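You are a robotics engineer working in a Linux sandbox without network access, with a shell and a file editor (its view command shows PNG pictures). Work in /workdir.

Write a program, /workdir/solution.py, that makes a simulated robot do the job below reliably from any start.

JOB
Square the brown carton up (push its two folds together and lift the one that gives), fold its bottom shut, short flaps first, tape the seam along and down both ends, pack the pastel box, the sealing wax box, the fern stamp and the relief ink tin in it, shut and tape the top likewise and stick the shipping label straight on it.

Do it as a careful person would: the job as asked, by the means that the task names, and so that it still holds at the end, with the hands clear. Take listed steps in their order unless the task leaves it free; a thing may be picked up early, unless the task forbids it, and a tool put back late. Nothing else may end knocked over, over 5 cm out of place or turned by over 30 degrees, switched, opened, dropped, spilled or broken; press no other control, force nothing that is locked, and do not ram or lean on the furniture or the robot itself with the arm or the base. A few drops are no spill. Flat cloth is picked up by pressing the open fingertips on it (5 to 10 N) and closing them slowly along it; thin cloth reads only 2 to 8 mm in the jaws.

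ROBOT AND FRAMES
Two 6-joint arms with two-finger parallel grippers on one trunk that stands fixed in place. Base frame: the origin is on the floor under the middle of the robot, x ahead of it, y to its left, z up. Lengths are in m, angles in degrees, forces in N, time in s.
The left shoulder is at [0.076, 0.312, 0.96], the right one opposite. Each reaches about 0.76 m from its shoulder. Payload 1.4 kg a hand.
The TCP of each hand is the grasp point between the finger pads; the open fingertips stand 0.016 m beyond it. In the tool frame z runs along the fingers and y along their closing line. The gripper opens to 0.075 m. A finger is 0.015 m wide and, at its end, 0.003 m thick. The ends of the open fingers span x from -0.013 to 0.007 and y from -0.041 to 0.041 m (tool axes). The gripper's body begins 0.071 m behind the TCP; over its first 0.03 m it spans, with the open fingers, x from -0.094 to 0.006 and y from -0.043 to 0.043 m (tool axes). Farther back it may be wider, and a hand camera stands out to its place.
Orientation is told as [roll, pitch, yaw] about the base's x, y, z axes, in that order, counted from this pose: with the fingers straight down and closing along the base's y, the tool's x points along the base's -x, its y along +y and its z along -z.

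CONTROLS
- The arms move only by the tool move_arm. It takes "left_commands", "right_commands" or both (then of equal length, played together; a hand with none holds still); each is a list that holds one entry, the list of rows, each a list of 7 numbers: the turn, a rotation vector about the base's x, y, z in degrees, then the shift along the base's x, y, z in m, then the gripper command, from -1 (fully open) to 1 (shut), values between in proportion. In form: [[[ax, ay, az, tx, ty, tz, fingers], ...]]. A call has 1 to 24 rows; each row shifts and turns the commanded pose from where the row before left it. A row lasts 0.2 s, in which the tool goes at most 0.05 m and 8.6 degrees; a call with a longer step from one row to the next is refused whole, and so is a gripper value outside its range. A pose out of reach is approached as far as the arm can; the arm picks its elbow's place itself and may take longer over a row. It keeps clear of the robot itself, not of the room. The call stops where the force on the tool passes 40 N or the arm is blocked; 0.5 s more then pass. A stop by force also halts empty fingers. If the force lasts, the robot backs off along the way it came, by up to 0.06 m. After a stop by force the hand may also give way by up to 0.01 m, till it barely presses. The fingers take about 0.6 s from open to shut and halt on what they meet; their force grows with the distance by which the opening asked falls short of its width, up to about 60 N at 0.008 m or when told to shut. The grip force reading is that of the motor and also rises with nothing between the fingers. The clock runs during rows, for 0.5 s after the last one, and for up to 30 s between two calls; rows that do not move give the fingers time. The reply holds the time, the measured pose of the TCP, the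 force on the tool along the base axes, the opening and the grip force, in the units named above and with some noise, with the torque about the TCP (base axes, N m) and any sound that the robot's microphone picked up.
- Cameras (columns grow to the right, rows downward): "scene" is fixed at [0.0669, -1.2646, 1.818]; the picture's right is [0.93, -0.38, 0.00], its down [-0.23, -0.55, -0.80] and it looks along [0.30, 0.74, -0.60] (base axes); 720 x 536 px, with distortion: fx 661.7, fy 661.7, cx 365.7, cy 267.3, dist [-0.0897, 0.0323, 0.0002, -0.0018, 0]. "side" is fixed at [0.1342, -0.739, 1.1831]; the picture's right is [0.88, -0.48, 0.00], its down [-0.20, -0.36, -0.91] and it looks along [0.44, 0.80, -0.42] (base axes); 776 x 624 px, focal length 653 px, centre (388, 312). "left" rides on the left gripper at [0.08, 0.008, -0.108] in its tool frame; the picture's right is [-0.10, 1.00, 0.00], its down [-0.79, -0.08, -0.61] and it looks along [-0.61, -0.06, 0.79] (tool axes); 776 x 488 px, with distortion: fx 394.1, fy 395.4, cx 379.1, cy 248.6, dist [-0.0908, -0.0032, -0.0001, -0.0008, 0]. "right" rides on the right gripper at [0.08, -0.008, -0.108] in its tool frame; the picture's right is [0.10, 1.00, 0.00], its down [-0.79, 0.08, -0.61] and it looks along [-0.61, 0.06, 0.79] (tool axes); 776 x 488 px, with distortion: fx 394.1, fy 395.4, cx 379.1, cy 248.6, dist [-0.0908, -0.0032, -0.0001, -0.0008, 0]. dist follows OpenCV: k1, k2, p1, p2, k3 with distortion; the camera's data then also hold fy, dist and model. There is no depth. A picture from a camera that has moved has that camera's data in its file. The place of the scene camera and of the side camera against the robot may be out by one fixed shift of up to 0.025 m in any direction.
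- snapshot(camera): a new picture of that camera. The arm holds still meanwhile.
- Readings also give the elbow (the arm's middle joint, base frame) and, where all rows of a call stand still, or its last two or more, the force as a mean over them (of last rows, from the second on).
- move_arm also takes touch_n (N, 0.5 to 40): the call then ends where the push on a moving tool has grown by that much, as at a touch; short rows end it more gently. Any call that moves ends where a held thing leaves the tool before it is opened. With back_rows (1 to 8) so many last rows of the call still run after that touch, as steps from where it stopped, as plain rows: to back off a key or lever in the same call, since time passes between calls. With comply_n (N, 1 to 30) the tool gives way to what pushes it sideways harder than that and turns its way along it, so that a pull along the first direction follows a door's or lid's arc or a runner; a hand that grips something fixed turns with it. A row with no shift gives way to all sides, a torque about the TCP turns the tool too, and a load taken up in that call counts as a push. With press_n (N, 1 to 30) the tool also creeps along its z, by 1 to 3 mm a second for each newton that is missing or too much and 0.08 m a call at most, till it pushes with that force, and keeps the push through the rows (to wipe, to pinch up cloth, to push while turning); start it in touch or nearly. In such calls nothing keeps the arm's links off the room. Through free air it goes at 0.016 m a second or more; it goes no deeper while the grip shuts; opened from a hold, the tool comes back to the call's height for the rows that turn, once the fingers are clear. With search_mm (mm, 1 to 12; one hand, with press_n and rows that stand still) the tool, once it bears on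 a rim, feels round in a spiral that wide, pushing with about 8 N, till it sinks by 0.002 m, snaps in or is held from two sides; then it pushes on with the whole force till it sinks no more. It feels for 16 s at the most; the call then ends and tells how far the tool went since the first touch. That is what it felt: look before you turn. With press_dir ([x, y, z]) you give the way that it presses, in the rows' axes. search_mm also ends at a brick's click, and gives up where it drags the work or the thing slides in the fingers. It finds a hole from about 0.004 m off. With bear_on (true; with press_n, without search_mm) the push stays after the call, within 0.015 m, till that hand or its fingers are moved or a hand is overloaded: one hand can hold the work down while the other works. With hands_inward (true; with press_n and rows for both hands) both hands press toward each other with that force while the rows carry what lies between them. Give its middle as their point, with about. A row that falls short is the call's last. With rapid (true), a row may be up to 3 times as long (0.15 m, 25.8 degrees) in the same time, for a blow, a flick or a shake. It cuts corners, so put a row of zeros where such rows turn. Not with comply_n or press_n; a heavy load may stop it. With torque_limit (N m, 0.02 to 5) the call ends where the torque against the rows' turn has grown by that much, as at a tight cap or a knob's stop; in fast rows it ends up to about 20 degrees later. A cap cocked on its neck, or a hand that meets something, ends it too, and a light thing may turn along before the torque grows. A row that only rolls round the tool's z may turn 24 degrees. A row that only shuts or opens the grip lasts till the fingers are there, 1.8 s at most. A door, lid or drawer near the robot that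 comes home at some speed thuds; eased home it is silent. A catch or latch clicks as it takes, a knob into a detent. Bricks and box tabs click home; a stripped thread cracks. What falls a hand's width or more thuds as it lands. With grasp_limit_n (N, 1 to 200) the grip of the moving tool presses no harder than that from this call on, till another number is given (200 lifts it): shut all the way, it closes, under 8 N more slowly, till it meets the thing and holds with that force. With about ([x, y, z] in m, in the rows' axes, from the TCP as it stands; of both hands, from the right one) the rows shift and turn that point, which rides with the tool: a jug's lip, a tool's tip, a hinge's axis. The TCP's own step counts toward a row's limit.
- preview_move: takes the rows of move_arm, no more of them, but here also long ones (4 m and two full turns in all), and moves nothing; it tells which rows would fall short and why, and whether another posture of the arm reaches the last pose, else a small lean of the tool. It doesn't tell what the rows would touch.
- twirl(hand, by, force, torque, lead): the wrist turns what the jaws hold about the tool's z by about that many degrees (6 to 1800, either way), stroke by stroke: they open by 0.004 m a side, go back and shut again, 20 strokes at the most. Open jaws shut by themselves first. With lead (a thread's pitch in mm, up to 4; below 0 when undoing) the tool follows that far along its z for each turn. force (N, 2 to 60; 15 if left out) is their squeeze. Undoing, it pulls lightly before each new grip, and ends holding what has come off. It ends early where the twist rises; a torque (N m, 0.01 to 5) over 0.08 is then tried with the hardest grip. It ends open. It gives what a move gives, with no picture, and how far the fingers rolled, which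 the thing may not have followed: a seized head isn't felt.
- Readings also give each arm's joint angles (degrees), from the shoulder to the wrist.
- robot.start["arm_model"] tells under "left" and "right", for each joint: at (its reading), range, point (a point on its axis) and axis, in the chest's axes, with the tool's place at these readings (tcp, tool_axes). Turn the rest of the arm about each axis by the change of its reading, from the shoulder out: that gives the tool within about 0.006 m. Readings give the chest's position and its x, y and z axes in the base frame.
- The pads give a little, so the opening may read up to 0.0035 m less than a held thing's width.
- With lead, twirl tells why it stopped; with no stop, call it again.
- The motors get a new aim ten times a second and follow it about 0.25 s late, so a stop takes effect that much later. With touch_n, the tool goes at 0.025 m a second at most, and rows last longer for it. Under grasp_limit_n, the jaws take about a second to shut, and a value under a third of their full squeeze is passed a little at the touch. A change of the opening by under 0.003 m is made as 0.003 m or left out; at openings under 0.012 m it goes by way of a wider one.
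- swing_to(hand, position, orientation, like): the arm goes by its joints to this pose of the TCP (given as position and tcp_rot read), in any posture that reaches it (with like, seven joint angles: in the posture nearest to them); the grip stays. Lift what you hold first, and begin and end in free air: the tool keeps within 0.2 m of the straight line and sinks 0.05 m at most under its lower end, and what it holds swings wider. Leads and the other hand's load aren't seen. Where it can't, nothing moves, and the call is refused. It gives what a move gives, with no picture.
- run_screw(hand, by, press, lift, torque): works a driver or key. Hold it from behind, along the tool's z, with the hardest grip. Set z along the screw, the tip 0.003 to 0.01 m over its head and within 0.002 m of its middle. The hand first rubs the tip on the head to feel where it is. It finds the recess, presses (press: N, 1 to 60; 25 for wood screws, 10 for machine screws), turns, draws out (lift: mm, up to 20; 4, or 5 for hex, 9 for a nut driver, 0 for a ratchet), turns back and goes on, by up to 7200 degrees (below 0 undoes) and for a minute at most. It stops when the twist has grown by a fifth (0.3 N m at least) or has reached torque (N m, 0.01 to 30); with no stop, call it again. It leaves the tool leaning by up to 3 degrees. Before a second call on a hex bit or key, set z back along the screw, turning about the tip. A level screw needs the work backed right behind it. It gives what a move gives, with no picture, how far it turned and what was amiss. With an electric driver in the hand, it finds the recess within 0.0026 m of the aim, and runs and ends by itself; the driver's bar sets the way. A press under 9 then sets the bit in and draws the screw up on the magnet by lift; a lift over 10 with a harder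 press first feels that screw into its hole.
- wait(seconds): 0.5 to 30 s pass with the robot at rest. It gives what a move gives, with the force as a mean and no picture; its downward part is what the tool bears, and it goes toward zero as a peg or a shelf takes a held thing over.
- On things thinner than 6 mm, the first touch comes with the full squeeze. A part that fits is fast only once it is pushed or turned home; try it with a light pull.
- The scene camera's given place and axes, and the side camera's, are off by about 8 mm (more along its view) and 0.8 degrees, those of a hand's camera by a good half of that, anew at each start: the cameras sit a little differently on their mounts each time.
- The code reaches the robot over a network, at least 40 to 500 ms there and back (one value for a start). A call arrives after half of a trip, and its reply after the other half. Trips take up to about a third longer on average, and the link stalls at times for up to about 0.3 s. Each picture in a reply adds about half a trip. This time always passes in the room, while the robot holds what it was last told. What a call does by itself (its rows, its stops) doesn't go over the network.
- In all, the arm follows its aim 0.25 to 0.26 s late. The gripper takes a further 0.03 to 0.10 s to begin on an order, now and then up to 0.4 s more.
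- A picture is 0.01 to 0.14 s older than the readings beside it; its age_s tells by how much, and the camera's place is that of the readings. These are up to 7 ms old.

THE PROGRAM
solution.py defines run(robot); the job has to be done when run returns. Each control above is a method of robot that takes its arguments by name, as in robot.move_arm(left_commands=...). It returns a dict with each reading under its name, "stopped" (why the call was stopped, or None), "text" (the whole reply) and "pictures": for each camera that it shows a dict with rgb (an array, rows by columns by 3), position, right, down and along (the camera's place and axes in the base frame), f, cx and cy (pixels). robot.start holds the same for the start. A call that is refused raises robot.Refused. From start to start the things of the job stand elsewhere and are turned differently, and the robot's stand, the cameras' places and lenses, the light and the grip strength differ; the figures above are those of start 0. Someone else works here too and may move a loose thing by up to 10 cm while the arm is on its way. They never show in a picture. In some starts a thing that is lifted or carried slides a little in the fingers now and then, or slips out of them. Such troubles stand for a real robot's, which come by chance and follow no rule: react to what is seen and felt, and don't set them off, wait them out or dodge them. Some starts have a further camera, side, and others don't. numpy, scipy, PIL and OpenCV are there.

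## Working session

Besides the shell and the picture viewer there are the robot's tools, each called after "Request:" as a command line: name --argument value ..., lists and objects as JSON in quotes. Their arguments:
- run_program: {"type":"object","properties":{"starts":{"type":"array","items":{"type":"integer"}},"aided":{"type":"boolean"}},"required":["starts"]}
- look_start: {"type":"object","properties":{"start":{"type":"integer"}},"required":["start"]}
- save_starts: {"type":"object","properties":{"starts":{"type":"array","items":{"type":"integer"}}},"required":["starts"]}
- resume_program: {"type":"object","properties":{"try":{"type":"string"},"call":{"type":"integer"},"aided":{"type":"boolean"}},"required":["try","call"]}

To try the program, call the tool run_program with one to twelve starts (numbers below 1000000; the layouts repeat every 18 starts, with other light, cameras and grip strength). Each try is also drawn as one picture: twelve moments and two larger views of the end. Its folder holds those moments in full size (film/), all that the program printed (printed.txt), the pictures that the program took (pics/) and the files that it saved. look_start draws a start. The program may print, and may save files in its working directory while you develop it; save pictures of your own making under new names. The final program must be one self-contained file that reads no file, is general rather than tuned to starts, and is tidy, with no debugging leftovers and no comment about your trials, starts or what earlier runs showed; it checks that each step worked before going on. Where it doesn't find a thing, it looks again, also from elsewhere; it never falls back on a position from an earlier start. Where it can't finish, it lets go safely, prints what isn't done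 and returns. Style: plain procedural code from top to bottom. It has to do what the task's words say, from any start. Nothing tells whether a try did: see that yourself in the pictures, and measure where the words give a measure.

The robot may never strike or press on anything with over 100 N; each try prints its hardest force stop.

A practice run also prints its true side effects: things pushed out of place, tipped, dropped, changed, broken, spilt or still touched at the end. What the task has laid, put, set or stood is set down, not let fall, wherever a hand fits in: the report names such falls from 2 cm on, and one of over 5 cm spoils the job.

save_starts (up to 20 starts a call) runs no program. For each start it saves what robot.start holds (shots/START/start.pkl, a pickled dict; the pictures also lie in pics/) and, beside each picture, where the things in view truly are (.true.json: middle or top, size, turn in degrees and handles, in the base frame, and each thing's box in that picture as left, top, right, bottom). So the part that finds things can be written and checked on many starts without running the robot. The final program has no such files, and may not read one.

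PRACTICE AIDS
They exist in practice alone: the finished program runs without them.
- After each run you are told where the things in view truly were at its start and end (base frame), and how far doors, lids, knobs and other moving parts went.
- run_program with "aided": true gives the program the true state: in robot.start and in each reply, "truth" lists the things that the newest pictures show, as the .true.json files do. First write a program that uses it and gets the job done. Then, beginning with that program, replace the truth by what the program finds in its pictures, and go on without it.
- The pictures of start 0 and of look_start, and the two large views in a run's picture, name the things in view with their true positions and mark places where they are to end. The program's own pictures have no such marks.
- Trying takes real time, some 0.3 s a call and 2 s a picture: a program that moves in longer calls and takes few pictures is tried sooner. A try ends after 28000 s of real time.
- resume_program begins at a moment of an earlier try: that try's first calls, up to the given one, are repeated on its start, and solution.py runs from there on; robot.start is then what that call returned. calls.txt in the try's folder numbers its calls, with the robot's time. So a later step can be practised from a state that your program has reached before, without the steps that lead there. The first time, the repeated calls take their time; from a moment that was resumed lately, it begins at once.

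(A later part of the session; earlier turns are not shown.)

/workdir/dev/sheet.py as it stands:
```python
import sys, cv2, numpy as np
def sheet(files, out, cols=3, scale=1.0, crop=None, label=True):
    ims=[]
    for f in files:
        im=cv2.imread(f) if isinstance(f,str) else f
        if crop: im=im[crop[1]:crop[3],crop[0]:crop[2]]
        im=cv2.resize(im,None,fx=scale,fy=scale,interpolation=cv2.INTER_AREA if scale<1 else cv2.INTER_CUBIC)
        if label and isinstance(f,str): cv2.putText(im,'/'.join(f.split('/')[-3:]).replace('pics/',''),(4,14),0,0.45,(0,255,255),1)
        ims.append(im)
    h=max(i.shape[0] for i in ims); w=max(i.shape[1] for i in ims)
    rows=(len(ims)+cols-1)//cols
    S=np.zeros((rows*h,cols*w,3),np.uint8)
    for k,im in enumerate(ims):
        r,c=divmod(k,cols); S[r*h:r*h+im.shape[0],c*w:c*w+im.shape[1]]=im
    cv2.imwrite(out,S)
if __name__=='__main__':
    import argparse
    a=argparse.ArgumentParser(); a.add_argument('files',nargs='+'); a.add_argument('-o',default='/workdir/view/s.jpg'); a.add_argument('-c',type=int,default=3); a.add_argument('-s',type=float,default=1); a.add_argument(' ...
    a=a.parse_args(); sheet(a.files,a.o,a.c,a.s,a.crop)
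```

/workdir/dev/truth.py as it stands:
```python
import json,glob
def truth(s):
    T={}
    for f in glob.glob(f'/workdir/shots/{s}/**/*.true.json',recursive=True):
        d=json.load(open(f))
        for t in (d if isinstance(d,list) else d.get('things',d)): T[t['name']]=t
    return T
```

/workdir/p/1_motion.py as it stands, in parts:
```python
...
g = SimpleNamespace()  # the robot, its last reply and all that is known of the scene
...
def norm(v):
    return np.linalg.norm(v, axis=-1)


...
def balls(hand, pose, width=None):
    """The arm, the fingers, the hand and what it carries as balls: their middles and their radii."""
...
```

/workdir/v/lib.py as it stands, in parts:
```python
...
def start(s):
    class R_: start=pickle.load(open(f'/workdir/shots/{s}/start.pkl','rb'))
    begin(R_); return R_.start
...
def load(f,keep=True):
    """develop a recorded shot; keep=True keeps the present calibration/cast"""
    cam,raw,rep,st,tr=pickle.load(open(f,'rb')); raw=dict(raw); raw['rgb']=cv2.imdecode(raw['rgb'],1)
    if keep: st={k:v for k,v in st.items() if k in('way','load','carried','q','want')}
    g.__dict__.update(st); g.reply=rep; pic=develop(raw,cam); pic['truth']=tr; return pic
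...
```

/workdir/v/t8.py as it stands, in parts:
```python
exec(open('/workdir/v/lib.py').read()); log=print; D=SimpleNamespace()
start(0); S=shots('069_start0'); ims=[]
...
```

Request:
run_program --starts '[0,18,4,1]' --aided true

```text
start 0: the program ran to its end; ended at 603 s after 238 calls; force stops 0; side effects: none; picture: runs/070_start0/film.png
truly, at the start (base frame, m): brown carton middle [0.54, -0.063, 0.722], turned -111.0 degrees; pastel box middle [0.405, 0.252, 0.731], turned -26.0 degrees; brown carton inside top [0.498, -0.047, 0.793], turned -111.0 degrees; sealing wax box middle [0.414, 0.148, 0.73], turned -4.0 degrees; fern stamp middle [0.572, 0.229, 0.732], turned -149.0 degrees; relief ink tin middle [0.535, 0.124, 0.737], turned 62.0 degrees; shipping label middle [0.703, 0.185, 0.795], turned -78.0 degrees; brown carton back bottom flap middle [0.409, -0.163, 0.731], turned to 0.0 degrees (shut 90.0, open 0.0); brown carton front bottom flap middle [0.459, -0.032, 0.722], turned to 0.0 degrees (shut 90.0, open 0.0); brown carton right bottom flap middle [0.4, -0.197, 0.724], turned to -0.0 degrees (shut 90.0, open 0.0); brown carton left bottom flap middle [0.476, -0.001, 0.728], turned to 0.0 degrees (shut 90.0, open 0.0); brown carton back wall middle [0.489, -0.194, 0.731], turned to 178.0 degrees (shut 90.0, open 0.0); brown carton right wall middle [0.477, -0.227, 0.724], turned to 2.0 degrees (shut 90.0, open 0.0); brown carton left wall middle [0.553, -0.031, 0.728], turned to 2.0 degrees (shut 90.0, open 0.0); brown carton back top flap middle [0.57, -0.225, 0.731], turned to 0.0 degrees (shut 90.0, open 0.0); brown carton right top flap middle [0.554, -0.256, 0.724], turned to -0.0 degrees (shut 90.0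, open 0.0)
truly, at the end (base frame, m): brown carton middle [0.464, -0.09, 0.841], turned -42.0 degrees; pastel box middle [0.405, 0.252, 0.731], turned -26.0 degrees; brown carton inside top [0.512, -0.037, 0.886], turned -42.0 degrees; sealing wax box middle [0.521, 0.334, 0.73], turned 3.0 degrees; fern stamp middle [0.572, 0.229, 0.732], turned -149.0 degrees; relief ink tin middle [0.411, 0.391, 0.737], turned 1.0 degrees; shipping label middle [0.703, 0.185, 0.795], turned -78.0 degrees; brown carton front bottom flap middle [0.463, -0.091, 0.928], turned to -1.3 degrees (shut 90.0, open 0.0); brown carton back bottom flap middle [0.556, 0.003, 0.926], turned to 20.7 degrees (shut 90.0, open 0.0); brown carton left bottom flap middle [0.46, 0.008, 0.89], turned to 88.0 degrees (shut 90.0, open 0.0); brown carton right bottom flap middle [0.568, -0.085, 0.889], turned to 88.6 degrees (shut 90.0, open 0.0); brown carton left wall middle [0.435, 0.033, 0.841], turned to 87.2 degrees (shut 90.0, open 0.0); brown carton back wall middle [0.565, 0.012, 0.841], turned to 92.8 degrees (shut 90.0, open 0.0); brown carton right wall middle [0.594, -0.11, 0.841], turned to 87.2 degrees (shut 90.0, open 0.0); brown carton front top flap middle [0.464, -0.09, 0.755], turned to -0.6 degrees (shut 90.0, open 0.0); brown carton left top flap middle [0.435, 0.033, 0.759], turned to 0.0 degrees (shut 90.0, open 0.0)
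truly, parts that move: brown carton back bottom flap turns from 90 (shut) to 0 (open) degrees: 0 at the start, -6.1 to 46 on the way, 20.7 at the end; brown carton front bottom flap turns from 90 (shut) to 0 (open) degrees: 0 at the start, -1.9 to 12.4 on the way, -1.3 at the end; brown carton right bottom flap turns from 90 (shut) to 0 (open) degrees: -0 at the start, -0 to 146.1 on the way, 88.6 at the end; brown carton left bottom flap turns from 90 (shut) to 0 (open) degrees: 0 at the start, 0 to 145.4 on the way, 88 at the end; brown carton back wall turns from 90 (shut) to 0 (open) degrees: 178 at the start, 45 to 178 on the way, 92.8 at the end; brown carton right wall turns from 90 (shut) to 0 (open) degrees: 2 at the start, 2 to 135 on the way, 87.2 at the end; brown carton left wall turns from 90 (shut) to 0 (open) degrees: 2 at the start, 2 to 135 on the way, 87.2 at the end; brown carton back top flap turns from 90 (shut) to 0 (open) degrees: 0 at the start, 0 to 2 on the way, 1.9 at the end
fold long flaps: the carton is not where it should be
fold long flaps: the carton is not where it should be
fold long flaps: the carton is not where it should be
The job is not done: the carton is not where it should be

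start 18: the program ran to its end; ended at 93 s after 702 calls; force stops 0; side effects: none; picture: runs/070_start18/film.png
truly, at the start (base frame, m): pastel box middle [0.405, 0.252, 0.731], turned -26.0 degrees; brown carton inside top [0.498, -0.047, 0.793], turned -111.0 degrees; sealing wax box middle [0.414, 0.148, 0.73], turned -4.0 degrees; fern stamp middle [0.572, 0.23, 0.732], turned -149.0 degrees; relief ink tin middle [0.535, 0.124, 0.737], turned 62.0 degrees; shipping label middle [0.703, 0.186, 0.795], turned -78.0 degrees; brown carton back bottom flap middle [0.409, -0.163, 0.731], turned to 0.0 degrees (shut 90.0, open 0.0); brown carton front bottom flap middle [0.459, -0.032, 0.722], turned to 0.0 degrees (shut 90.0, open 0.0); brown carton right bottom flap middle [0.4, -0.197, 0.724], turned to -0.0 degrees (shut 90.0, open 0.0); brown carton left bottom flap middle [0.476, -0.001, 0.728], turned to 0.0 degrees (shut 90.0, open 0.0); brown carton back wall middle [0.49, -0.194, 0.731], turned to 178.0 degrees (shut 90.0, open 0.0); brown carton right wall middle [0.477, -0.227, 0.724], turned to 2.0 degrees (shut 90.0, open 0.0); brown carton left wall middle [0.553, -0.03, 0.728], turned to 2.0 degrees (shut 90.0, open 0.0); brown carton back top flap middle [0.57, -0.225, 0.731], turned to 0.0 degrees (shut 90.0, open 0.0); brown carton front top flap middle [0.62, -0.094, 0.722], turned to 0.0 degrees (shut 90.0, open 0.0); brown carton right top flap middle [0.554, -0.256, 0.724], turned to -0.0 degrees (shut 90.0, open 0.0)
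truly, at the end (base frame, m): pastel box middle [0.405, 0.252, 0.731], turned -26.0 degrees; brown carton inside top [0.498, -0.047, 0.793], turned -111.0 degrees; sealing wax box middle [0.414, 0.148, 0.73], turned -4.0 degrees; fern stamp middle [0.572, 0.23, 0.732], turned -149.0 degrees; relief ink tin middle [0.535, 0.124, 0.737], turned 62.0 degrees; shipping label middle [0.703, 0.186, 0.795], turned -78.0 degrees; brown carton left bottom flap middle [0.476, -0.001, 0.728], turned to 0.0 degrees (shut 90.0, open 0.0)
truly, parts that move: brown carton back bottom flap turns from 90 (shut) to 0 (open) degrees: 0 at the start, 0 to 0 on the way, 0 at the end; brown carton front bottom flap turns from 90 (shut) to 0 (open) degrees: 0 at the start, 0 to 0 on the way, 0 at the end; brown carton right bottom flap turns from 90 (shut) to 0 (open) degrees: -0 at the start, -0 to -0 on the way, -0 at the end; brown carton left bottom flap turns from 90 (shut) to 0 (open) degrees: 0 at the start, 0 to 0 on the way, 0 at the end; brown carton back wall turns from 90 (shut) to 0 (open) degrees: 178 at the start, 178 to 178 on the way, 178 at the end; brown carton right wall turns from 90 (shut) to 0 (open) degrees: 2 at the start, 2 to 2 on the way, 2 at the end; brown carton left wall turns from 90 (shut) to 0 (open) degrees: 2 at the start, 2 to 2 on the way, 2 at the end; brown carton back top flap turns from 90 (shut) to 0 (open) degrees: 0 at the start, 0 to 0 on the way, 0 at the end

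start 4: the program ran to its end; ended at 547 s after 269 calls; force stops 0; side effects: order gun is still touched; picture: runs/070_start4/film.png
truly, at the start (base frame, m): brown carton middle [0.368, -0.153, 0.722], turned -93.0 degrees; pastel box middle [0.257, 0.189, 0.731], turned -87.0 degrees; brown carton inside top [0.324, -0.15, 0.793], turned -93.0 degrees; sealing wax box middle [0.43, 0.189, 0.73], turned 39.0 degrees; fern stamp middle [0.311, 0.091, 0.732], turned 36.0 degrees; relief ink tin middle [0.406, 0.066, 0.737], turned 120.0 degrees; shipping label middle [0.543, 0.07, 0.795], turned -75.0 degrees; brown carton left bottom flap middle [0.288, -0.113, 0.728], turned to 0.0 degrees (shut 90.0, open 0.0); brown carton front bottom flap middle [0.282, -0.148, 0.722], turned to 0.0 degrees (shut 90.0, open 0.0); brown carton left wall middle [0.37, -0.118, 0.728], turned to 2.0 degrees (shut 90.0, open 0.0); brown carton left top flap middle [0.453, -0.123, 0.728], turned to 0.0 degrees (shut 90.0, open 0.0); brown carton back bottom flap middle [0.274, -0.287, 0.731], turned to 0.0 degrees (shut 90.0, open 0.0); brown carton front top flap middle [0.454, -0.158, 0.722], turned to 0.0 degrees (shut 90.0, open 0.0); brown carton back wall middle [0.36, -0.293, 0.731], turned to 178.0 degrees (shut 90.0, open 0.0); brown carton right bottom flap middle [0.275, -0.323, 0.724], turned to -0.0 degrees (shut 90.0, open 0.0); brown carton right wall middle [0.358, -0.328, 0.724], turned to 2.0 degrees (shut 90.0, open 0.0)
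truly, at the end (base frame, m): brown carton middle [0.436, -0.101, 0.841], turned -40.0 degrees; pastel box middle [0.368, 0.212, 0.731], turned -17.0 degrees; brown carton inside top [0.482, -0.046, 0.886], turned -40.0 degrees; sealing wax box middle [0.448, 0.302, 0.73], turned -1.0 degrees; fern stamp middle [0.319, 0.334, 0.732], turned 127.0 degrees; relief ink tin middle [0.395, 0.424, 0.737], turned 99.0 degrees; shipping label middle [0.543, 0.07, 0.795], turned -75.0 degrees; red tape gun middle [0.439, -0.581, 0.931], turned 19.0 degrees; green twine cone middle [0.735, -0.543, 0.787], turned -90.0 degrees; brown carton left wall middle [0.401, 0.022, 0.841], turned to 89.2 degrees (shut 90.0, open 0.0); brown carton left bottom flap middle [0.428, -0.001, 0.89], turned to 87.5 degrees (shut 90.0, open 0.0); brown carton back bottom flap middle [0.52, -0.003, 0.925], turned to 24.2 degrees (shut 90.0, open 0.0); brown carton left top flap middle [0.401, 0.022, 0.759], turned to 0.0 degrees (shut 90.0, open 0.0)
truly, parts that move: brown carton left bottom flap turns from 90 (shut) to 0 (open) degrees: 0 at the start, 0 to 145.7 on the way, 87.5 at the end; brown carton front bottom flap turns from 90 (shut) to 0 (open) degrees: 0 at the start, -2 to 15.2 on the way, 0.3 at the end; brown carton left wall turns from 90 (shut) to 0 (open) degrees: 2 at the start, 2 to 135 on the way, 89.2 at the end; brown carton left top flap turns from 90 (shut) to 0 (open) degrees: 0 at the start, 0 to 0 on the way, 0 at the end; brown carton back bottom flap turns from 90 (shut) to 0 (open) degrees: 0 at the start, -9.7 to 34.7 on the way, 24.2 at the end; brown carton front top flap turns from 90 (shut) to 0 (open) degrees: 0 at the start, -0.4 to 1.4 on the way, -0.4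 at the end; brown carton back wall turns from 90 (shut) to 0 (open) degrees: 178 at the start, 45 to 178 on the way, 90.8 at the end; brown carton right bottom flap turns from 90 (shut) to 0 (open) degrees: -0 at the start, -0 to 139.8 on the way, 84.3 at the end
The job is not done: the gun has slipped

start 1: the program ran to its end; ended at 534 s after 272 calls; force stops 0; side effects: order gun is still touched; picture: runs/070_start1/film.png
truly, at the start (base frame, m): brown carton middle [0.414, -0.113, 0.722], turned -71.0 degrees; pastel box middle [0.323, 0.197, 0.731], turned 119.0 degrees; brown carton inside top [0.372, -0.128, 0.793], turned -71.0 degrees; sealing wax box middle [0.35, 0.089, 0.73], turned 68.0 degrees; fern stamp middle [0.433, 0.186, 0.732], turned -158.0 degrees; relief ink tin middle [0.449, 0.107, 0.737], turned -83.0 degrees; shipping label middle [0.572, 0.153, 0.795], turned -117.0 degrees; brown carton left bottom flap middle [0.325, -0.107, 0.728], turned to 0.0 degrees (shut 90.0, open 0.0); brown carton front bottom flap middle [0.333, -0.141, 0.722], turned to 0.0 degrees (shut 90.0, open 0.0); brown carton left wall middle [0.403, -0.08, 0.728], turned to 2.0 degrees (shut 90.0, open 0.0); label feeder middle [0.606, 0.136, 0.757], turned -117.0 degrees; brown carton back bottom flap middle [0.379, -0.273, 0.731], turned to 0.0 degrees (shut 90.0, open 0.0); brown carton left top flap middle [0.481, -0.053, 0.728], turned to 0.0 degrees (shut 90.0, open 0.0); brown carton back wall middle [0.46, -0.245, 0.731], turned to 178.0 degrees (shut 90.0, open 0.0); brown carton right bottom flap middle [0.394, -0.305, 0.724], turned to -0.0 degrees (shut 90.0, open 0.0); brown carton front top flap middle [0.496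, -0.085, 0.722], turned to 0.0 degrees (shut 90.0, open 0.0)
truly, at the end (base frame, m): brown carton middle [0.433, -0.109, 0.841], turned -39.0 degrees; pastel box middle [0.466, 0.3, 0.731], turned 178.0 degrees; brown carton inside top [0.478, -0.054, 0.886], turned -39.0 degrees; sealing wax box middle [0.442, 0.393, 0.73], turned 11.0 degrees; fern stamp middle [0.34, 0.241, 0.732], turned -117.0 degrees; relief ink tin middle [0.34, 0.359, 0.737], turned 66.0 degrees; shipping label middle [0.572, 0.153, 0.795], turned -117.0 degrees; red tape gun middle [0.503, -0.532, 0.925], turned 29.0 degrees; brown carton front bottom flap middle [0.432, -0.11, 0.928], turned to -0.9 degrees (shut 90.0, open 0.0); brown carton left bottom flap middle [0.424, -0.012, 0.89], turned to 87.7 degrees (shut 90.0, open 0.0); brown carton back bottom flap middle [0.519, -0.014, 0.925], turned to 24.2 degrees (shut 90.0, open 0.0); brown carton left wall middle [0.398, 0.012, 0.841], turned to 87.2 degrees (shut 90.0, open 0.0); brown carton right bottom flap middle [0.537, -0.1, 0.889], turned to 88.7 degrees (shut 90.0, open 0.0); green twine cone middle [0.785, -0.493, 0.787], turned -90.0 degrees; brown carton back wall middle [0.528, -0.002, 0.841], turned to 92.8 degrees (shut 90.0, open 0.0); brown carton left top flap middle [0.398, 0.012, 0.759], turned to 0.0 degrees (shut 90.0, open 0.0)
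truly, parts that move: brown carton left bottom flap turns from 90 (shut) to 0 (open) degrees: 0 at the start, -0.6 to 144.9 on the way, 87.7 at the end; brown carton front bottom flap turns from 90 (shut) to 0 (open) degrees: 0 at the start, -3.7 to 11.9 on the way, -0.9 at the end; brown carton left wall turns from 90 (shut) to 0 (open) degrees: 2 at the start, 2 to 135 on the way, 87.2 at the end; brown carton back bottom flap turns from 90 (shut) to 0 (open) degrees: 0 at the start, -9.6 to 51.2 on the way, 24.2 at the end; brown carton left top flap turns from 90 (shut) to 0 (open) degrees: 0 at the start, 0 to 0 on the way, 0 at the end; brown carton back wall turns from 90 (shut) to 0 (open) degrees: 178 at the start, 45 to 178 on the way, 92.8 at the end; brown carton right bottom flap turns from 90 (shut) to 0 (open) degrees: -0 at the start, -0 to 145.3 on the way, 88.7 at the end; brown carton front top flap turns from 90 (shut) to 0 (open) degrees: 0 at the start, -0.7 to 2.2 on the way, -0.7 at the end
The job is not done: the gun has slipped
```

```bash
cd /workdir; for s in 0 4 1; do echo "--- $s"; dev/lg 070_start$s "" 150 | grep -E "^==|RETRY|TEXT|lack|LOCATED|SWING|grip fit|errors"; done; dev/lg 070_start0 "fold_long_flaps" 200 | head -50
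```

```text
--- 0
== 1 survey  t=0.0 real=0
errors relief -4,0 pastel -2,1 sealing -1,2 fern -6,0 shipping -4,0
== 2 clear_goods  t=124.3 real=233
== 3 ready_gun  t=200.8 real=332
== 4 square_up  t=225.4 real=376
   LOCATED 515,-127,-21 sq2 fl0,0,0,0 moved3 err 0,2,-0.3 th2
   LOCATED 521,-133,-23 sq2 fl0,0,0,0 moved5 err -2,2,0.3 th2
   TEXT ['left hand out of reach, approached as far as the arm can: row 2 (row 2: the arm would meet the other arm; short by 0.007 m and 1.0 degrees)'
   lack left 14
   SWING left
   LOCATED 564,-53,-26 sq90 fl-1,3,2,0 moved23 err -1,2,-0.3 th90
== 5 lay_for_standing  t=310.0 real=532
== 6 stand_up  t=310.0 real=537
   LOCATED 564,-56,-26 sq90 fl12,2,2,1 moved3 err -1,0,-0.1 th90
   LOCATED 442,-58,0 sq86 fl2,2,2,-2 moved3 err -1,1,-0.2 th86
== 7 turn_to  t=351.7 real=615
== 8 fold_short_flaps  t=351.7 real=615
   LOCATED 441,-57,0 sq86 fl-1,5,3,-1 moved1 err -2,2,-0.2 th86
   LOCATED 443,-59,1 sq88 fl0,-1,92,94 moved3 err -1,1,0.1 th87
== 9 turn_to  t=425.0 real=738
   LOCATED 442,-60,1 sq89 fl0,-1,93,94 moved1 err -2,1,-0.3 th87
   LOCATED 478,-78,45 sq87 fl1,-2,92,85 moved3 err -2,3,-0.1 th87
== 10 fold_long_flaps  t=468.1 real=812
   LOCATED 478,-78,45 sq88 fl0,-2,92,85 moved1 err -1,2,-0.4 th87
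    r = _locate(*a, **k); t = true_carton(); c = g.carton; line = f"   LOCATED {ints(c['spot']*[1000,1000,1])} sq{c['square']:.0f} fl{ints(c['flaps'])
RETRY fold_long_flaps the carton is not where it should be
== 11 fold_long_flaps  t=560.2 real=972
    r = _locate(*a, **k); t = true_carton(); c = g.carton; line = f"   LOCATED {ints(c['spot']*[1000,1000,1])} sq{c['square']:.0f} fl{ints(c['flaps'])
RETRY fold_long_flaps the carton is not where it should be
== 12 fold_long_flaps  t=582.6 real=1013
    r = _locate(*a, **k); t = true_carton(); c = g.carton; line = f"   LOCATED {ints(c['spot']*[1000,1000,1])} sq{c['square']:.0f} fl{ints(c['flaps'])
RETRY fold_long_flaps the carton is not where it should be
--- 4
== 1 survey  t=0.0 real=0
errors relief -1,-4 pastel -3,-6 sealing -3,-4 fern -3,-5 shipping -1,-4
== 2 clear_goods  t=83.5 real=202
== 3 ready_gun  t=186.0 real=355
== 4 square_up  t=203.1 real=388
   LOCATED 364,-227,-3 sq2 fl0,0,0,0 moved1 err 0,-4,0.2 th2
   LOCATED 425,-278,-8 sq1 fl0,0,0,0 moved7 err -1,-4,0.3 th2
   LOCATED 426,-281,-8 sq1 fl0,0,0,0 moved3 err 0,-6,0.2 th2
   LOCATED 431,-279,-11 sq1 fl0,0,0,0 moved7 err -2,-4,1.1 th2
   lack left 23
   LOCATED 450,-195,-14 sq89 fl-1,1,2,2 moved18 err -2,-4,-0.1 th89
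== 5 lay_for_standing  t=288.8 real=572
   LOCATED 450,-193,-14 sq90 fl1,3,0,4 moved2 err -2,-2,0.2 th89
   LOCATED 425,-157,-35 sq83 fl2,13,-1,3 moved6 err -1,-5,-0.4 th83
== 6 stand_up  t=323.2 real=654
   LOCATED 423,-156,-35 sq83 fl16,1,1,-1 moved2 err -2,-4,0.2 th83
   LOCATED 423,-79,5 sq80 fl16,-1,3,0 moved3 err -2,-4,0.1 th79
== 7 turn_to  t=357.8 real=724
== 8 fold_short_flaps  t=357.8 real=724
   LOCATED 422,-77,5 sq78 fl15,9,2,0 moved2 err -3,-3,0.2 th79
   LOCATED 424,-78,5 sq86 fl-1,-3,92,92 moved2 err -1,-3,1.8 th87
== 9 turn_to  t=417.5 real=851
   LOCATED 423,-81,4 sq88 fl1,4,93,92 moved4 err -2,-6,0.1 th87
   LOCATED 448,-99,45 sq86 fl2,-2,93,83 moved2 err 0,-5,0.5 th87
== 10 fold_long_flaps  t=458.7 real=931
   LOCATED 446,-96,45 sq87 fl-2,-4,93,83 moved3 err -3,-2,0.5 th87
   LOCATED 482,-47,50 sq88 fl49,46,90,82 moved62 err 0,-1,-0.1 th89
== 11 tape_seam  t=520.4 real=1063
   grip fit [14  0] [4 0] [-0.546 -0.096 -0.003  0.002 -0.001 -0.095]
--- 1
== 1 survey  t=0.0 real=0
   lack left 26
errors relief -1,0 pastel -1,1 sealing 1,-1 fern -2,0 shipping -2,1
== 2 clear_goods  t=87.2 real=206
== 3 ready_gun  t=194.8 real=369
== 4 square_up  t=215.4 real=412
   LOCATED 441,-180,19 sq2 fl0,0,0,0 moved4 err 3,-1,0.3 th2
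   LOCATED 447,-182,18 sq2 fl0,0,0,0 moved6 err 2,-3,0.7 th2
   lack left 14
   LOCATED 425,-100,17 sq88 fl-1,-2,2,1 moved16 err 0,1,0.4 th88
== 5 lay_for_standing  t=281.2 real=551
   LOCATED 424,-102,17 sq87 fl2,-1,3,1 moved2 err -1,-1,0.7 th88
   LOCATED 450,-98,-28 sq82 fl5,0,4,-1 moved4 err -1,1,0.8 th82
== 6 stand_up  t=314.9 real=631
   lack left 7
   LOCATED 453,-98,-29 sq84 fl15,3,17,-1 moved3 err 2,1,0.1 th82
   LOCATED 445,-60,1 sq80 fl14,0,3,-2 moved5 err 0,0,-0.2 th79
== 7 turn_to  t=353.1 real=707
== 8 fold_short_flaps  t=353.1 real=707
   LOCATED 444,-61,1 sq79 fl14,6,1,-3 moved1 err -1,-1,-0.0 th79
   LOCATED 444,-65,-1 sq89 fl0,-1,92,92 moved5 err -1,2,0.5 th87
== 9 turn_to  t=432.6 real=866
   LOCATED 443,-66,0 sq87 fl2,-2,92,92 moved2 err -2,1,1.0 th87
   LOCATED 446,-98,50 sq86 fl0,-1,92,92 moved5 err -1,1,0.4 th87
== 10 fold_long_flaps  t=467.9 real=937
   LOCATED 448,-98,50 sq87 fl-1,-2,92,92 moved2 err 1,1,0.9 th87
   LOCATED 480,-55,51 sq87 fl48,46,90,87 moved54 err 0,1,0.1 th87
== 11 tape_seam  t=508.2 real=1029
   grip fit [18 11] [5 4] [-4.048  0.091 -0.032  0.037 -0.581 -0.205]
== 10 fold_long_flaps  t=468.1 real=812
t477.5 L 514,-16,1006 e0,0,0/0 F0,0,0 m23 w44.4 
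t482.6 R 408,-158,994 e1,1,4/1 F2,1,-2 m47 w60.3 
   fit [85 55 93] [77 31 84] 0.82
   LOCATED 478,-78,45 sq88 fl0,-2,92,85 moved1 err -1,2,-0.4 th87
t487.8 R 408,-159,989 e1,0,-1/0 F0,0,-1 m47 w60.3 
t489.9 L 512,-18,967 e0,0,1/0 F1,-1,-1 m29 w44.4 R 410,-157,947 e0,0,-3/1 F1,1,-1 m40 w60.3 
t491.1 R 409,-156,951 e0,1,1/0 F0,0,0 m40 w60.3 
t492.7 L 499,-34,966 e-3,-3,-2/1 F-2,-2,0 m29 w44.7 R 426,-143,950 e4,3,1/1 F2,2,-1 m43 w60.3  | c479,-81,841 psi45 th87 bb4 fb5
      est 8,10 2,3
t494.4 L 499,-35,966 e6,7,-3/2 F-3,-2,0 m29 w44.9 R 432,-134,942 e-3,-2,-10/1 F2,2,-1 m47 w60.3  | c483,-77,841 psi45 th87 bb11 fb11
      est 10,22 4,4
t495.9 L 498,-36,965 e7,7,-3/2 F-5,-3,0 m29 w45.1 R 434,-132,935 e-8,-7,-17/4 F5,4,-3 m49 w60.3  | c485,-75,841 psi45 th87 bb14 fb12
      est 11,28 5,7
t497.4 L 495,-38,964 e5,6,-4/2 F-5,-4,-1 m29 w45.1 R 434,-129,932 e-10,-4,-20/4 F6,5,-3 m49 w60.3  | c487,-73,841 psi45 th87 bb19 fb12
      est 16,32 7,8
t499.0 L 489,-41,958 e0,4,-8/1 F-6,-3,-1 m30 w42.5 R 433,-125,925 e-14,-4,-27/5 F5,4,-1 m50 w60.3  | c488,-69,841 psi45 th87 bb32 fb12
      est 27,42 7,6
t500.5 L 487,-43,950 e3,8,-10/3 F-6,-3,0 m31 w37.8 R 435,-124,915 e-20,-12,-34/8 F4,4,-1 m52 w60.3  | c492,-64,841 psi44 th87 bb46 fb8
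      est 37,66 5,4
t501.9 L 460,-57,933 e-20,-4,-20/5 F-1,0,0 m32 w33.0 R 454,-111,925 e-6,-3,-16/3 F1,1,0 m52 w60.3  | c510,-46,843 psi44 th87 bb21
      est 74,69 2,2
t504.1 L 467,-56,904 e-5,5,-13/3 F0,-1,-1 m36 w19.8 R 459,-105,897 e-9,-5,-18/4 F1,1,-1 m51 w12.5  | c515,-39,841 psi47 th87 bb21
      est 98,104 2,2
t515.5 L 476,-47,970 e-1,0,-4/1 F-1,1,1 m31 w19.8 R 450,-115,967 e2,0,0/0 F0,0,0 m53 w12.5  | c514,-39,841 psi48 th87 bb21
t520.4 L 385,-2,1124 e0,0,1/0 F0,0,0 m9 w19.8 
   fit [115  45  96] [63  1 76] 0.55
   fit [115  45  96] [62  1 76] 0.54
t528.8 L 388,43,1130 e-2,0,-2/0 F-1,2,2 m18 w19.8 
t539.6 L 249,172,1043 e0,0,1/1 F0,0,0 m17 w19.8 
t546.5 L 290,300,987 e0,0,-3/1 F0,0,2 m19 
   fit [163 196  95] [83 83 70] 0.52
FAIL Traceback (most recent call last):
  File "solution.py", line 2121, in wrapped
    try: return _f(*a, **k)
                ~~^^^^^^^^^
  File "solution.py", line 1587, in fold_long_flaps
    locate_carton("left")
    ~~~~~~~~~~~~~^^^^^^^^
  File "solution.py", line 2132, in locate_carton
    r = _locate(*a, **k); t = true_carton(); c = g.carton; line = f"   LOCATED {ints(c['spot']*[1000,1000,1])} sq{c['square']:.0f} fl{ints(c['flaps'])} moved{r*1000:.0f}"
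  File "solution.py", line 1028, in locate_carton
    raise Trouble("the carton is not where it should be")
<run_path>.Trouble: the carton is not where it should be

RETRY fold_long_flaps the carton is not where it should be
t550.7 L 288,299,984 e-2,-1,-3/1 F0,0,2 m19 
t552.2 L 288,299,984 e-2,0,-3/1 F0,0,2 m19 
t554.5 L 290,298,1044 e1,-1,-3/1 F0,0,3 m6 
t556.0 R 453,-115,974 e2,0,3/1 F0,0,0 m53 w12.5 
```

```bash
cd /workdir && grep -n "def " dev/m7.py dev/m3.py dev/m6.py | head -30; awk '/^def swing/,/^def [a-rt-z]/' dev/m7.py | head -70; grep -n "est" runs/060_start0/log.txt | head -40 | cut -c1-100 | tr '\n' ';'
```

```text
dev/m7.py:1:def swing(hinge,out,pose,width,goal,rad=0.057,ahead=11):
dev/m7.py:3:    def normal(s,an): return out(s,an)*cosd(an)+Z*sind(an)
dev/m7.py:4:    def local(s,R,w,an): return np.array([np.clip(-0.03*normal(s,an)@R[:,0],-0.012,0.007),round(R[:,1]@out(s,0))*w/2,0.016])
dev/m7.py:5:    def at(s,an,w,gap=0,up=0,F=0):
dev/m7.py:9:    def jaws(w): return {h:1-w[s]/0.0375 for h,s in SIDE.items()}
dev/m7.py:32:def shortfold():
dev/m7.py:35:    def pose(s,an):
dev/m7.py:42:def longfold():
dev/m7.py:44:    def pose(s,an):
dev/m7.py:51:def turn(c1,psi1):
dev/m7.py:53:    def at(k,side,x,lean,back=0,lift=0):
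dev/m7.py:64:def shut():
dev/m7.py:66:    def L(an,F,up=0):
dev/m7.py:70:def gunlying():
dev/m7.py:77:def takegun():
dev/m7.py:85:def togun():
dev/m7.py:89:def tape():
dev/m7.py:91:    def on(x,z,phi,n=0*Z,N=0,**kw): roll(c+x*a+z*Z,a,phi,n,N,**kw)
dev/m7.py:113:def gundown():
dev/m7.py:117:def tips(h,P,n,beta,pitch,rho,F=0,gap=0):
dev/m3.py:2:def grips(w): return {'left':1-w/0.0375,'right':1-w/0.0375}
dev/m3.py:3:def swing(hinge,out,pose,width,goal,rad=0.056,bias=lambda s,an:0,ahead=11):
dev/m3.py:5:    def local(s,R,w): return np.array([0.004,np.sign(R[:,1]@out(s,0))*w/2,0.016])
dev/m3.py:6:    def at(s,an,w,gap=0,up=0,F=0):
dev/m3.py:28:def shortfold():
dev/m3.py:31:    def pose(s,an):
dev/m3.py:38:def longfold():
dev/m3.py:40:    def pose(s,an): return rv(-s*a*np.interp(an,(0,50,90),(8,20,12) if s>0 else (-28,-5,0)))@axes(-Z*cosd(lean)-s*a*sind(lean),x=s*a-Z*5)
dev/m3.py:42:    def hold(s,x,F=0,up=0):
dev/m6.py:3:def body(h,p,R):
def swing(hinge,out,pose,width,goal,rad=0.057,ahead=11):
    """both hands push a flap each, with the shut fingertips or with the pad of the outer finger"""
    def normal(s,an): return out(s,an)*cosd(an)+Z*sind(an)
    def local(s,R,w,an): return np.array([np.clip(-0.03*normal(s,an)@R[:,0],-0.012,0.007),round(R[:,1]@out(s,0))*w/2,0.016])
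    def at(s,an,w,gap=0,up=0,F=0):
        r=Z*cosd(an)-out(s,an)*sind(an); n=normal(s,an); R=pose(s,an)
        gap+=0.02*max(0,R[:,2]@n)
        return hinge(s)+rad*r+(0.00175+gap)*n+up*Z-R@local(s,R,w[s],an),R,-F*n
    def jaws(w): return {h:1-w[s]/0.0375 for h,s in SIDE.items()}
    w=width(0)
    if g.m.get('dry'):
        for an in (0,30,60,90,120,150):
            if an<goal+10: print(an,[(round(margin(ik(h,*at(s,an,width(an),0,0.04*(an==0))[:2]))),ints(ik(h,*at(s,an,width(an))[:2]))) for h,s in SIDE.items()],round(1000*gap(*[body(h,*at(s,an,width(an))[:2]) for h,s in SIDE.items()])))
        raise Fail('dry')
    travel(**both(lambda s:at(s,0,w,0.015,0.04)),grip=jaws(w)); settle('left','right',tol=0.003)
    go(**both(lambda s:at(s,0,w,0.012)),step=0.01); settle('left','right',tol=0.003); angles()
    go(**both(lambda s:at(s,5,w,F=3)),step=0.006); angles()
    last={1:0,-1:0}
    for i in range(24):
        A={}; F={}
        for h,s in SIDE.items():
            p,R=meas(h); d=p+R@local(s,R,g.r[h+'_grip_width'],last[s])-hinge(s); o=out(s,30)
            A[s]=np.degrees(np.arctan2(-d@o,d[2]))+2; F[s]=np.clip(-force(h)@(o*cosd(A[s])+Z*sind(A[s])),2,11)
        log('      est',ints(A.values()),ints(F.values()))
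        if min(A.values())>goal-7 or (min(A.values())>125 and all(A[s]-last[s]<1.5 for s in A)): break
        step=ahead*(1 if min(A.values())<40 else 1.5)
        B={s:min(goal,A[s]+step,min(A.values())+step+8) for s in A}; w=width(min(A.values()))
        go(**both(lambda s:at(s,B[s],w,F=F[s]*np.interp(A[s]-last[s],(3,step),(1.1,0.85)))),step=0.008,n=2,grip=jaws(w)); angles(); last=A
        if abs(g.th-90)>25: raise Fail('sheared')
    else: raise Fail('flap stuck')
    return at,w
def shortfold():
    c,a,f,th=upright(); o,Rc,th=state(); e=unit(Rc@parts(th)['right'][1]*[1,1,0]); e*=np.sign(e@f); m=np.cross(Z,e)
    out=lambda s,an:s*unit(a+(m-a)*np.clip(1-an/40,0,1))
    def pose(s,an):
        mm=s*out(s,an); ee=np.cross(mm,Z); lean=np.interp(an,(20,90),(42,28))
        return rv(-s*Z*np.interp(an,(60,115),(0,50)))@rv(-s*ee*np.interp(an,(0,60,115),(8,16,4)))@axes(-Z*cosd(lean)+ee*sind(lean),y=mm)
    at,w=swing(lambda s:c+0.0467*Z+s*0.1068*a+0.012*e,out,pose,lambda an:dict.fromkeys((1,-1),np.interp(an,(45,65,95),(0.05,0.04,0))),152)
    g.r=g.robot.wait(seconds=15); angles()
    go(**both(lambda s:at(s,110,w,up=0.045)),step=0.02); angles()
    go(**both(lambda s:(at(s,110,w,up=0.11)[0]+s*0.02*a,leaning(-s*60,50,0)))); angles()
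def longfold():
25:      est 11,12 2,2;28:      est 17,18 3,2;31:      est 21,23 6,3;34:      est 33,28 8,3;37:      est 49,38 7,4;40:      est 61,50 6,2;43:      est 81,67 5,2;46:      est 95,82 4,4;49:      est 109,102 4,4;52:      est 124,123 5,2;55:      est 127,140 6,3;58:      est 131,148 7,3;61:      est 145,149 7,4;64:      est 144,149 6,5;92:      est 11,8 3,3;95:      est 16,19 4,7;98:      est 19,29 6,9;101:      est 23,39 8,11;104:      est 34,47 9,11;107:      est 46,63 8,11;110:      est 65,91 8,9;113:      est 84,100 9,7;
```

```bash
cd /workdir && sed -n 42,50p dev/m7.py; sed -n 86,116p runs/060_start0/log.txt | cut -c1-170; echo; dev/lg 070_start4 "fold_long_flaps" 200 | sed -n 8,30p; python3 dev/sheet.py $(ls runs/070_start0/pics/*.png | tail -22 | head -6) -c 3 -s 0.66 -o view/b.jpg
```

```text
def longfold():
    c,a,f,th=upright(); off=0.008
    def pose(s,an):
        if s<0: return leaning(azimuth(f),58,0)
        return rv(a*np.interp(an,(0,50,90),(8,20,12)))@leaning(azimuth(-a),52,0)
    at,w=swing(lambda s:c+0.0507*Z+s*0.0718*f+s*off*a,lambda s,an:s*f,pose,lambda an:{1:np.interp(an,(10,40,60),(0.045,0.032,0.02)),-1:np.interp(an,(40,70),(0.06,0.01))},84,0.059)
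    g.r=g.robot.wait(seconds=8); angles()
    go(**{h:[(meas(h)[0]+up*Z+s*0.2*up*f,g.want[h][1]) for up in (0.01,0.07)] for h,s in SIDE.items()},step=0.015); angles()

t656.3 L 501,-38,936 e2,1,-1/0 F1,-1,0 w44.4 R 406,-191,918 e-1,-1,-2/0 F1,1,-1 w59.4
t658.3 L 498,-39,898 e1,1,1/0 F1,-1,-2 w44.4 R 408,-189,876 e0,-1,-5/1 F1,1,-2 w59.4
t659.5 R 408,-188,881 e-1,0,0/0 F1,1,-2 w59.4
        c 470,-102,772 psi=50 
t661.1 L 483,-58,900 e-5,-4,0/1 F0,-3,-2 w44.7 R 422,-173,881 e3,2,1/1 F2,2,-2 w59.4
       bt=4 ft=3 c 470,-102,772 psi=50 
      est 11,8 3,3
t662.9 L 482,-61,899 e4,6,1/1 F0,-4,-2 w44.9 R 427,-165,875 e-3,-3,-7/1 F4,5,-4 w59.4
       bt=13 ft=7 c 471,-101,772 psi=50 
      est 16,19 4,7
t664.3 L 481,-63,898 e4,6,1/2 F-2,-5,-3 w42.2 R 430,-155,872 e-9,-3,-11/2 F5,5,-4 w59.4
       bt=24 ft=10 c 471,-101,772 psi=50 
      est 19,29 6,9
t665.7 L 479,-65,897 e3,5,2/1 F-3,-7,-5 w42.2 R 435,-149,868 e-10,-4,-14/3 F6,7,-6 w59.4
       bt=33 ft=13 c 471,-101,772 psi=50 
      est 23,39 8,11
t667.1 L 472,-72,894 e-1,0,1/1 F-4,-6,-5 w39.6 R 438,-145,864 e-10,-4,-17/3 F6,7,-7 w59.4
       bt=41 ft=27 c 471,-101,772 psi=50 
      est 34,47 9,11
t668.6 L 468,-76,887 e-2,0,1/1 F-3,-5,-5 w35.0 R 442,-140,856 e-12,-6,-18/4 F6,7,-9 w59.4
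       bt=56 ft=42 c 470,-101,772 psi=50 
      est 46,63 8,11
t670.2 L 463,-82,868 e-2,1,-3/1 F-1,-4,-7 w28.8 R 444,-133,839 e-15,-5,-20/5 F4,4,-9 w50.6
       bt=80 ft=69 c 470,-101,772 psi=50 
      est 65,91 8,9
t671.8 L 455,-88,850 e-8,-2,0/2 F2,-3,-9 w19.8 R 454,-129,831 e-8,-4,-14/3 F1,1,-7 w17.6
        c 470,-101,772 psi=50 
      est 84,100 9,7
        c 470,-101,772 psi=50 
t683.3 L 463,-77,918 e0,1,-3/1 F0,0,1 w19.8 R 446,-142,900 e1,-2,-1/0 F0,1,-1 w17.6
       bt=53 ft=53 c 470,-101,772 psi=50 

      est 5,11 3,2
t477.7 L 466,-50,965 e4,7,-5/1 F-2,-4,-1 m35 w45.0 R 397,-152,941 e-6,-2,-11/2 F2,1,0 m42 w59.9  | c454,-89,842 psi45 th88 bb11 fb11 rb85
      est 8,21 4,2
t478.7 L 465,-51,964 e5,9,-5/2 F-3,-6,-2 m35 w45.0 R 399,-149,938 e-9,-4,-14/3 F1,1,2 m43 w59.9  | c455,-87,841 psi45 th88 bb14 fb13 rb85
      est 10,25 6,2
t479.8 L 459,-56,962 e0,5,-6/1 F-5,-5,-2 m35 w45.2 R 401,-148,937 e-9,-5,-15/3 F2,2,0 m44 w59.9  | c455,-87,841 psi44 th89 bb22 fb15 rb85
      est 19,27 8,2
t480.8 L 456,-57,956 e2,7,-9/2 F-5,-6,-3 m36 w41.6 R 404,-144,931 e-13,-7,-21/5 F4,4,-2 m46 w59.9  | c460,-82,841 psi45 th89 bb35 bt4 fb15 rb86
      est 27,38 8,5
t481.8 L 422,-77,940 e-29,-9,-20/7 F-2,0,-1 m37 w37.4 R 412,-131,926 e-11,-1,-23/4 F-1,-1,3 m47 w59.9  | c476,-64,842 psi45 th89 bb24 rb85
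      est 70,59 2,2
t483.7 L 436,-71,904 e-4,8,-14/3 F1,-2,-2 m41 w20.3 R 425,-123,906 e-9,-4,-17/4 F-1,0,2 m46 w28.1  | c483,-46,841 psi50 th89 bb24 rb84
      est 99,94 2,2
t494.1 L 445,-59,970 e0,2,-3/1 F0,0,0 m37 w20.3 R 415,-132,975 e0,0,-1/0 F-3,-2,3 m49 w28.1 
t495.5 L 441,-57,1035 e0,1,2/0 F1,-1,0 m37 w20.3 
t500.4 L 343,-18,1132 e0,2,1/0 F-1,0,1 m16 w20.3 
   fit [176  46 123] [91  2 90] 0.53
   fit [176  46 121] [91  2 91] 0.54
t506.9 L 329,45,1141 e0,2,1/0 F-1,0,0 m22 w20.3 
t517.0 L 245,64,993 e0,1,2/1 F2,-5,-1 m14 w20.3 
t520.4 L 287,341,988 e0,1,-2/1 F0,0,1 m21 
   fit [185 114 123] [101  52  98] 0.59
   LOCATED 482,-47,50 sq88 fl49,46,90,82 moved62 err 0,-1,-0.1 th89
```

View /workdir/view/b.jpg

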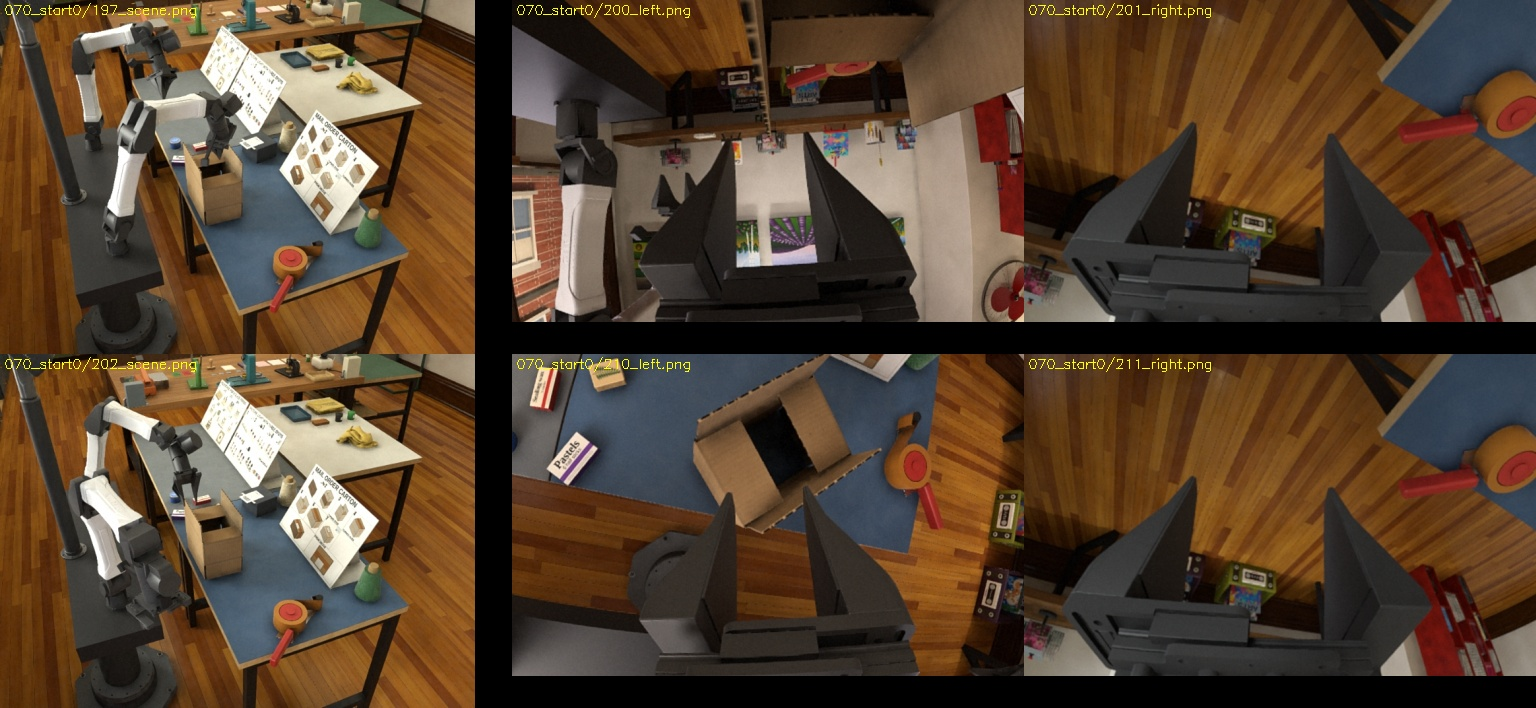

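```bash
cd /workdir && cat > v/t10.py <<'E'
exec(open('/workdir/v/lib.py').read()); start(0)
for a in g.arm.values(): a['give']=np.zeros(3)
out=pickle.load(open('/workdir/runs/070_start18/pv.pkl','rb')); import collections
print(collections.Counter(re.sub(r'[\d.]+','N',t)[:150] for _,_,t in out).most_common(6))
Dd=[]
for P,gap,t in out:
    hit='other arm' in t
    if 'row 1' in t or (not hit and 'short' in t): continue
    A,B=balls('left',P['left'],0),balls('right',P['right'],0.04); d=norm(A[0][:,None]-B[0])-A[1][:,None]-B[1]; Dd.append((hit,d))
hit=np.array([h for h,_ in Dd]); d=np.array([x for _,x in Dd]); gap=d.min((1,2)); pickle.dump((hit,d),open('/tmp/aa.pkl','wb'))
for lo in np.arange(-0.02,0.07,0.005):
    m=(gap>=lo)&(gap<lo+0.005); print(f'{lo*1000:.0f}:{hit[m].sum()}/{m.sum()}',end=' ')
print()
cls=np.r_[[0]*8,[1]*3,[2,2,3,4]*2,[5]*7,[6]*3]; names='arm wrist tips fin2 fin3 body cam'.split()
from scipy.optimize import minimize
def G(x): return (d-x[cls][:,None]-x[cls]).min((1,2))
f=lambda x: np.logaddexp(0,np.where(hit,1,-1)*G(x/1000)/0.003).sum()+0.002*(x**2).sum()
r=minimize(f,np.zeros(7)+5,method='Powell'); print(dict(zip(names,r.x.round(0))),r.fun); gap=G(r.x/1000)
for lo in np.arange(-0.02,0.04,0.005):
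    m=(gap>=lo)&(gap<lo+0.005); print(f'{lo*1000:.0f}:{hit[m].sum()}/{m.sum()}',end=' ')
E
python3 v/t10.py
```

```text
[('every row is in reach', 493), ("right hand would fall short: row N, N (row N: the arm would meet the robot's body; short by N m and N degrees; another posture of the arm reaches the ", 82), ('right hand would fall short: row N, N (row N: joint N at its end (N is at the shoulder); short by N m and N degrees; another posture of the arm reache', 67), ('left hand would fall short: row N (row N: the arm would meet the other arm; short by N m and N degrees; another posture of the arm reaches the last po', 41), ('right hand would fall short: row N (row N: the arm would meet the other arm; short by N m and N degrees; another posture of the arm reaches the last p', 4), ("right hand would fall short: row N (row N: the arm would meet the robot's body; short by N m and N degrees; another posture of the arm reaches the las", 4)]
-20:9/15 -15:12/34 -10:3/21 -5:4/24 0:3/30 5:2/26 10:3/28 15:1/37 20:4/38 25:2/32 30:1/24 35:0/34 40:0/35 45:1/29 50:0/34 55:0/32 60:0/30 65:0/35 
{'arm': np.float64(-0.0), 'wrist': np.float64(2.0), 'tips': np.float64(4.0), 'fin2': np.float64(-10.0), 'fin3': np.float64(-8.0), 'body': np.float64(-3.0), 'cam': np.float64(-16.0)} 188.7726526824953
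-20:0/1 -15:5/6 -10:11/17 -5:4/17 0:9/29 5:1/22 10:2/31 15:4/32 20:1/36 25:5/36 30:1/28 35:1/29 
```

```bash
cd /workdir && cat >> v/t10.py <<'E'
print()
gap=d.min((1,2))
for i in np.flatnonzero(hit&(gap>-0.005)):
    k=np.argsort(d[i].ravel())[:3]; print(f'{gap[i]*1000:.0f}',[tuple(map(int,np.unravel_index(j,d[i].shape))) for j in k],end=' | ')
print('\nmiss')
for i in np.flatnonzero(~hit&(gap<-0.008)):
    k=np.argsort(d[i].ravel())[:1]; print(f'{gap[i]*1000:.0f}',[tuple(map(int,np.unravel_index(j,d[i].shape))) for j in k][0],end=' ')
print(); print([re.findall(r'(left|right) hand would fall short: row ([\d, ]+).*?short by ([\d.]+)',t) for _,g_,t in out if 'other arm' in t and g_>0.01])
E
python3 v/t10.py | tail -4
```

```text
15 [(25, 19), (10, 19), (25, 22)] | 2 [(19, 25), (23, 10), (23, 25)] | -2 [(21, 22), (23, 19), (23, 22)] | 24 [(19, 25), (19, 22), (19, 24)] | 25 [(23, 25), (19, 25), (17, 23)] | -5 [(22, 22), (19, 20), (22, 20)] | 28 [(22, 12), (22, 13), (22, 11)] | 19 [(23, 18), (25, 23), (23, 17)] | 14 [(23, 25), (21, 25), (23, 24)] | 5 [(23, 23), (23, 24), (23, 25)] | 23 [(25, 22), (22, 19), (25, 19)] | -1 [(23, 27), (23, 28), (24, 28)] | 30 [(22, 13), (22, 14), (22, 12)] | -3 [(23, 13), (23, 12), (23, 14)] | 47 [(22, 12), (22, 11), (22, 13)] | 9 [(25, 19), (25, 22), (24, 19)] | 1 [(19, 17), (23, 17), (19, 16)] | 23 [(25, 19), (25, 22), (24, 19)] | 3 [(22, 11), (22, 12), (19, 11)] | 23 [(17, 23), (16, 23), (13, 23)] | 11 [(23, 22), (21, 22), (19, 22)] | 
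miss
-8 (19, 20) -10 (26, 27) -12 (19, 27) -14 (20, 28) -10 (16, 28) -18 (27, 24) -10 (19, 22) -10 (23, 27) -14 (22, 27) -14 (25, 25) -9 (22, 20) -11 (27, 27) -11 (25, 27) -11 (19, 13) -11 (14, 18) -10 (28, 25) -18 (28, 22) -13 (27, 28) -12 (22, 19) -8 (23, 27) -19 (21, 27) -10 (21, 27) -15 (20, 28) -17 (22, 22) -15 (15, 19) -10 (27, 28) -8 (28, 25) -11 (25, 27) -8 (28, 13) -10 (28, 25) -10 (22, 22) -11 (28, 14) -13 (19, 22) -20 (22, 28) -15 (23, 27) -13 (22, 20) 
[[('left', '2 ', '0.013'), ('right', '2 ', '0.013')], [('left', '2 ', '0.014'), ('right', '2 ', '0.012')], [('left', '2 ', '0.023'), ('right', '2 ', '0.013')], [('right', '2 ', '0.01')], [('left', '2 ', '0.004')], [('left', '2 ', '0.023'), ('right', '2 ', '0.034')], [('left', '2 ', '0.004')], [('left', '2 ', '0.017'), ('right', '2 ', '0.012')], [('left', '2 ', '0.004')], [('left', '2 ', '0.009')], [('left', '2 ', '0.024'), ('right', '2 ', '0.025')], [('left', '2 ', '0.009')]]
```

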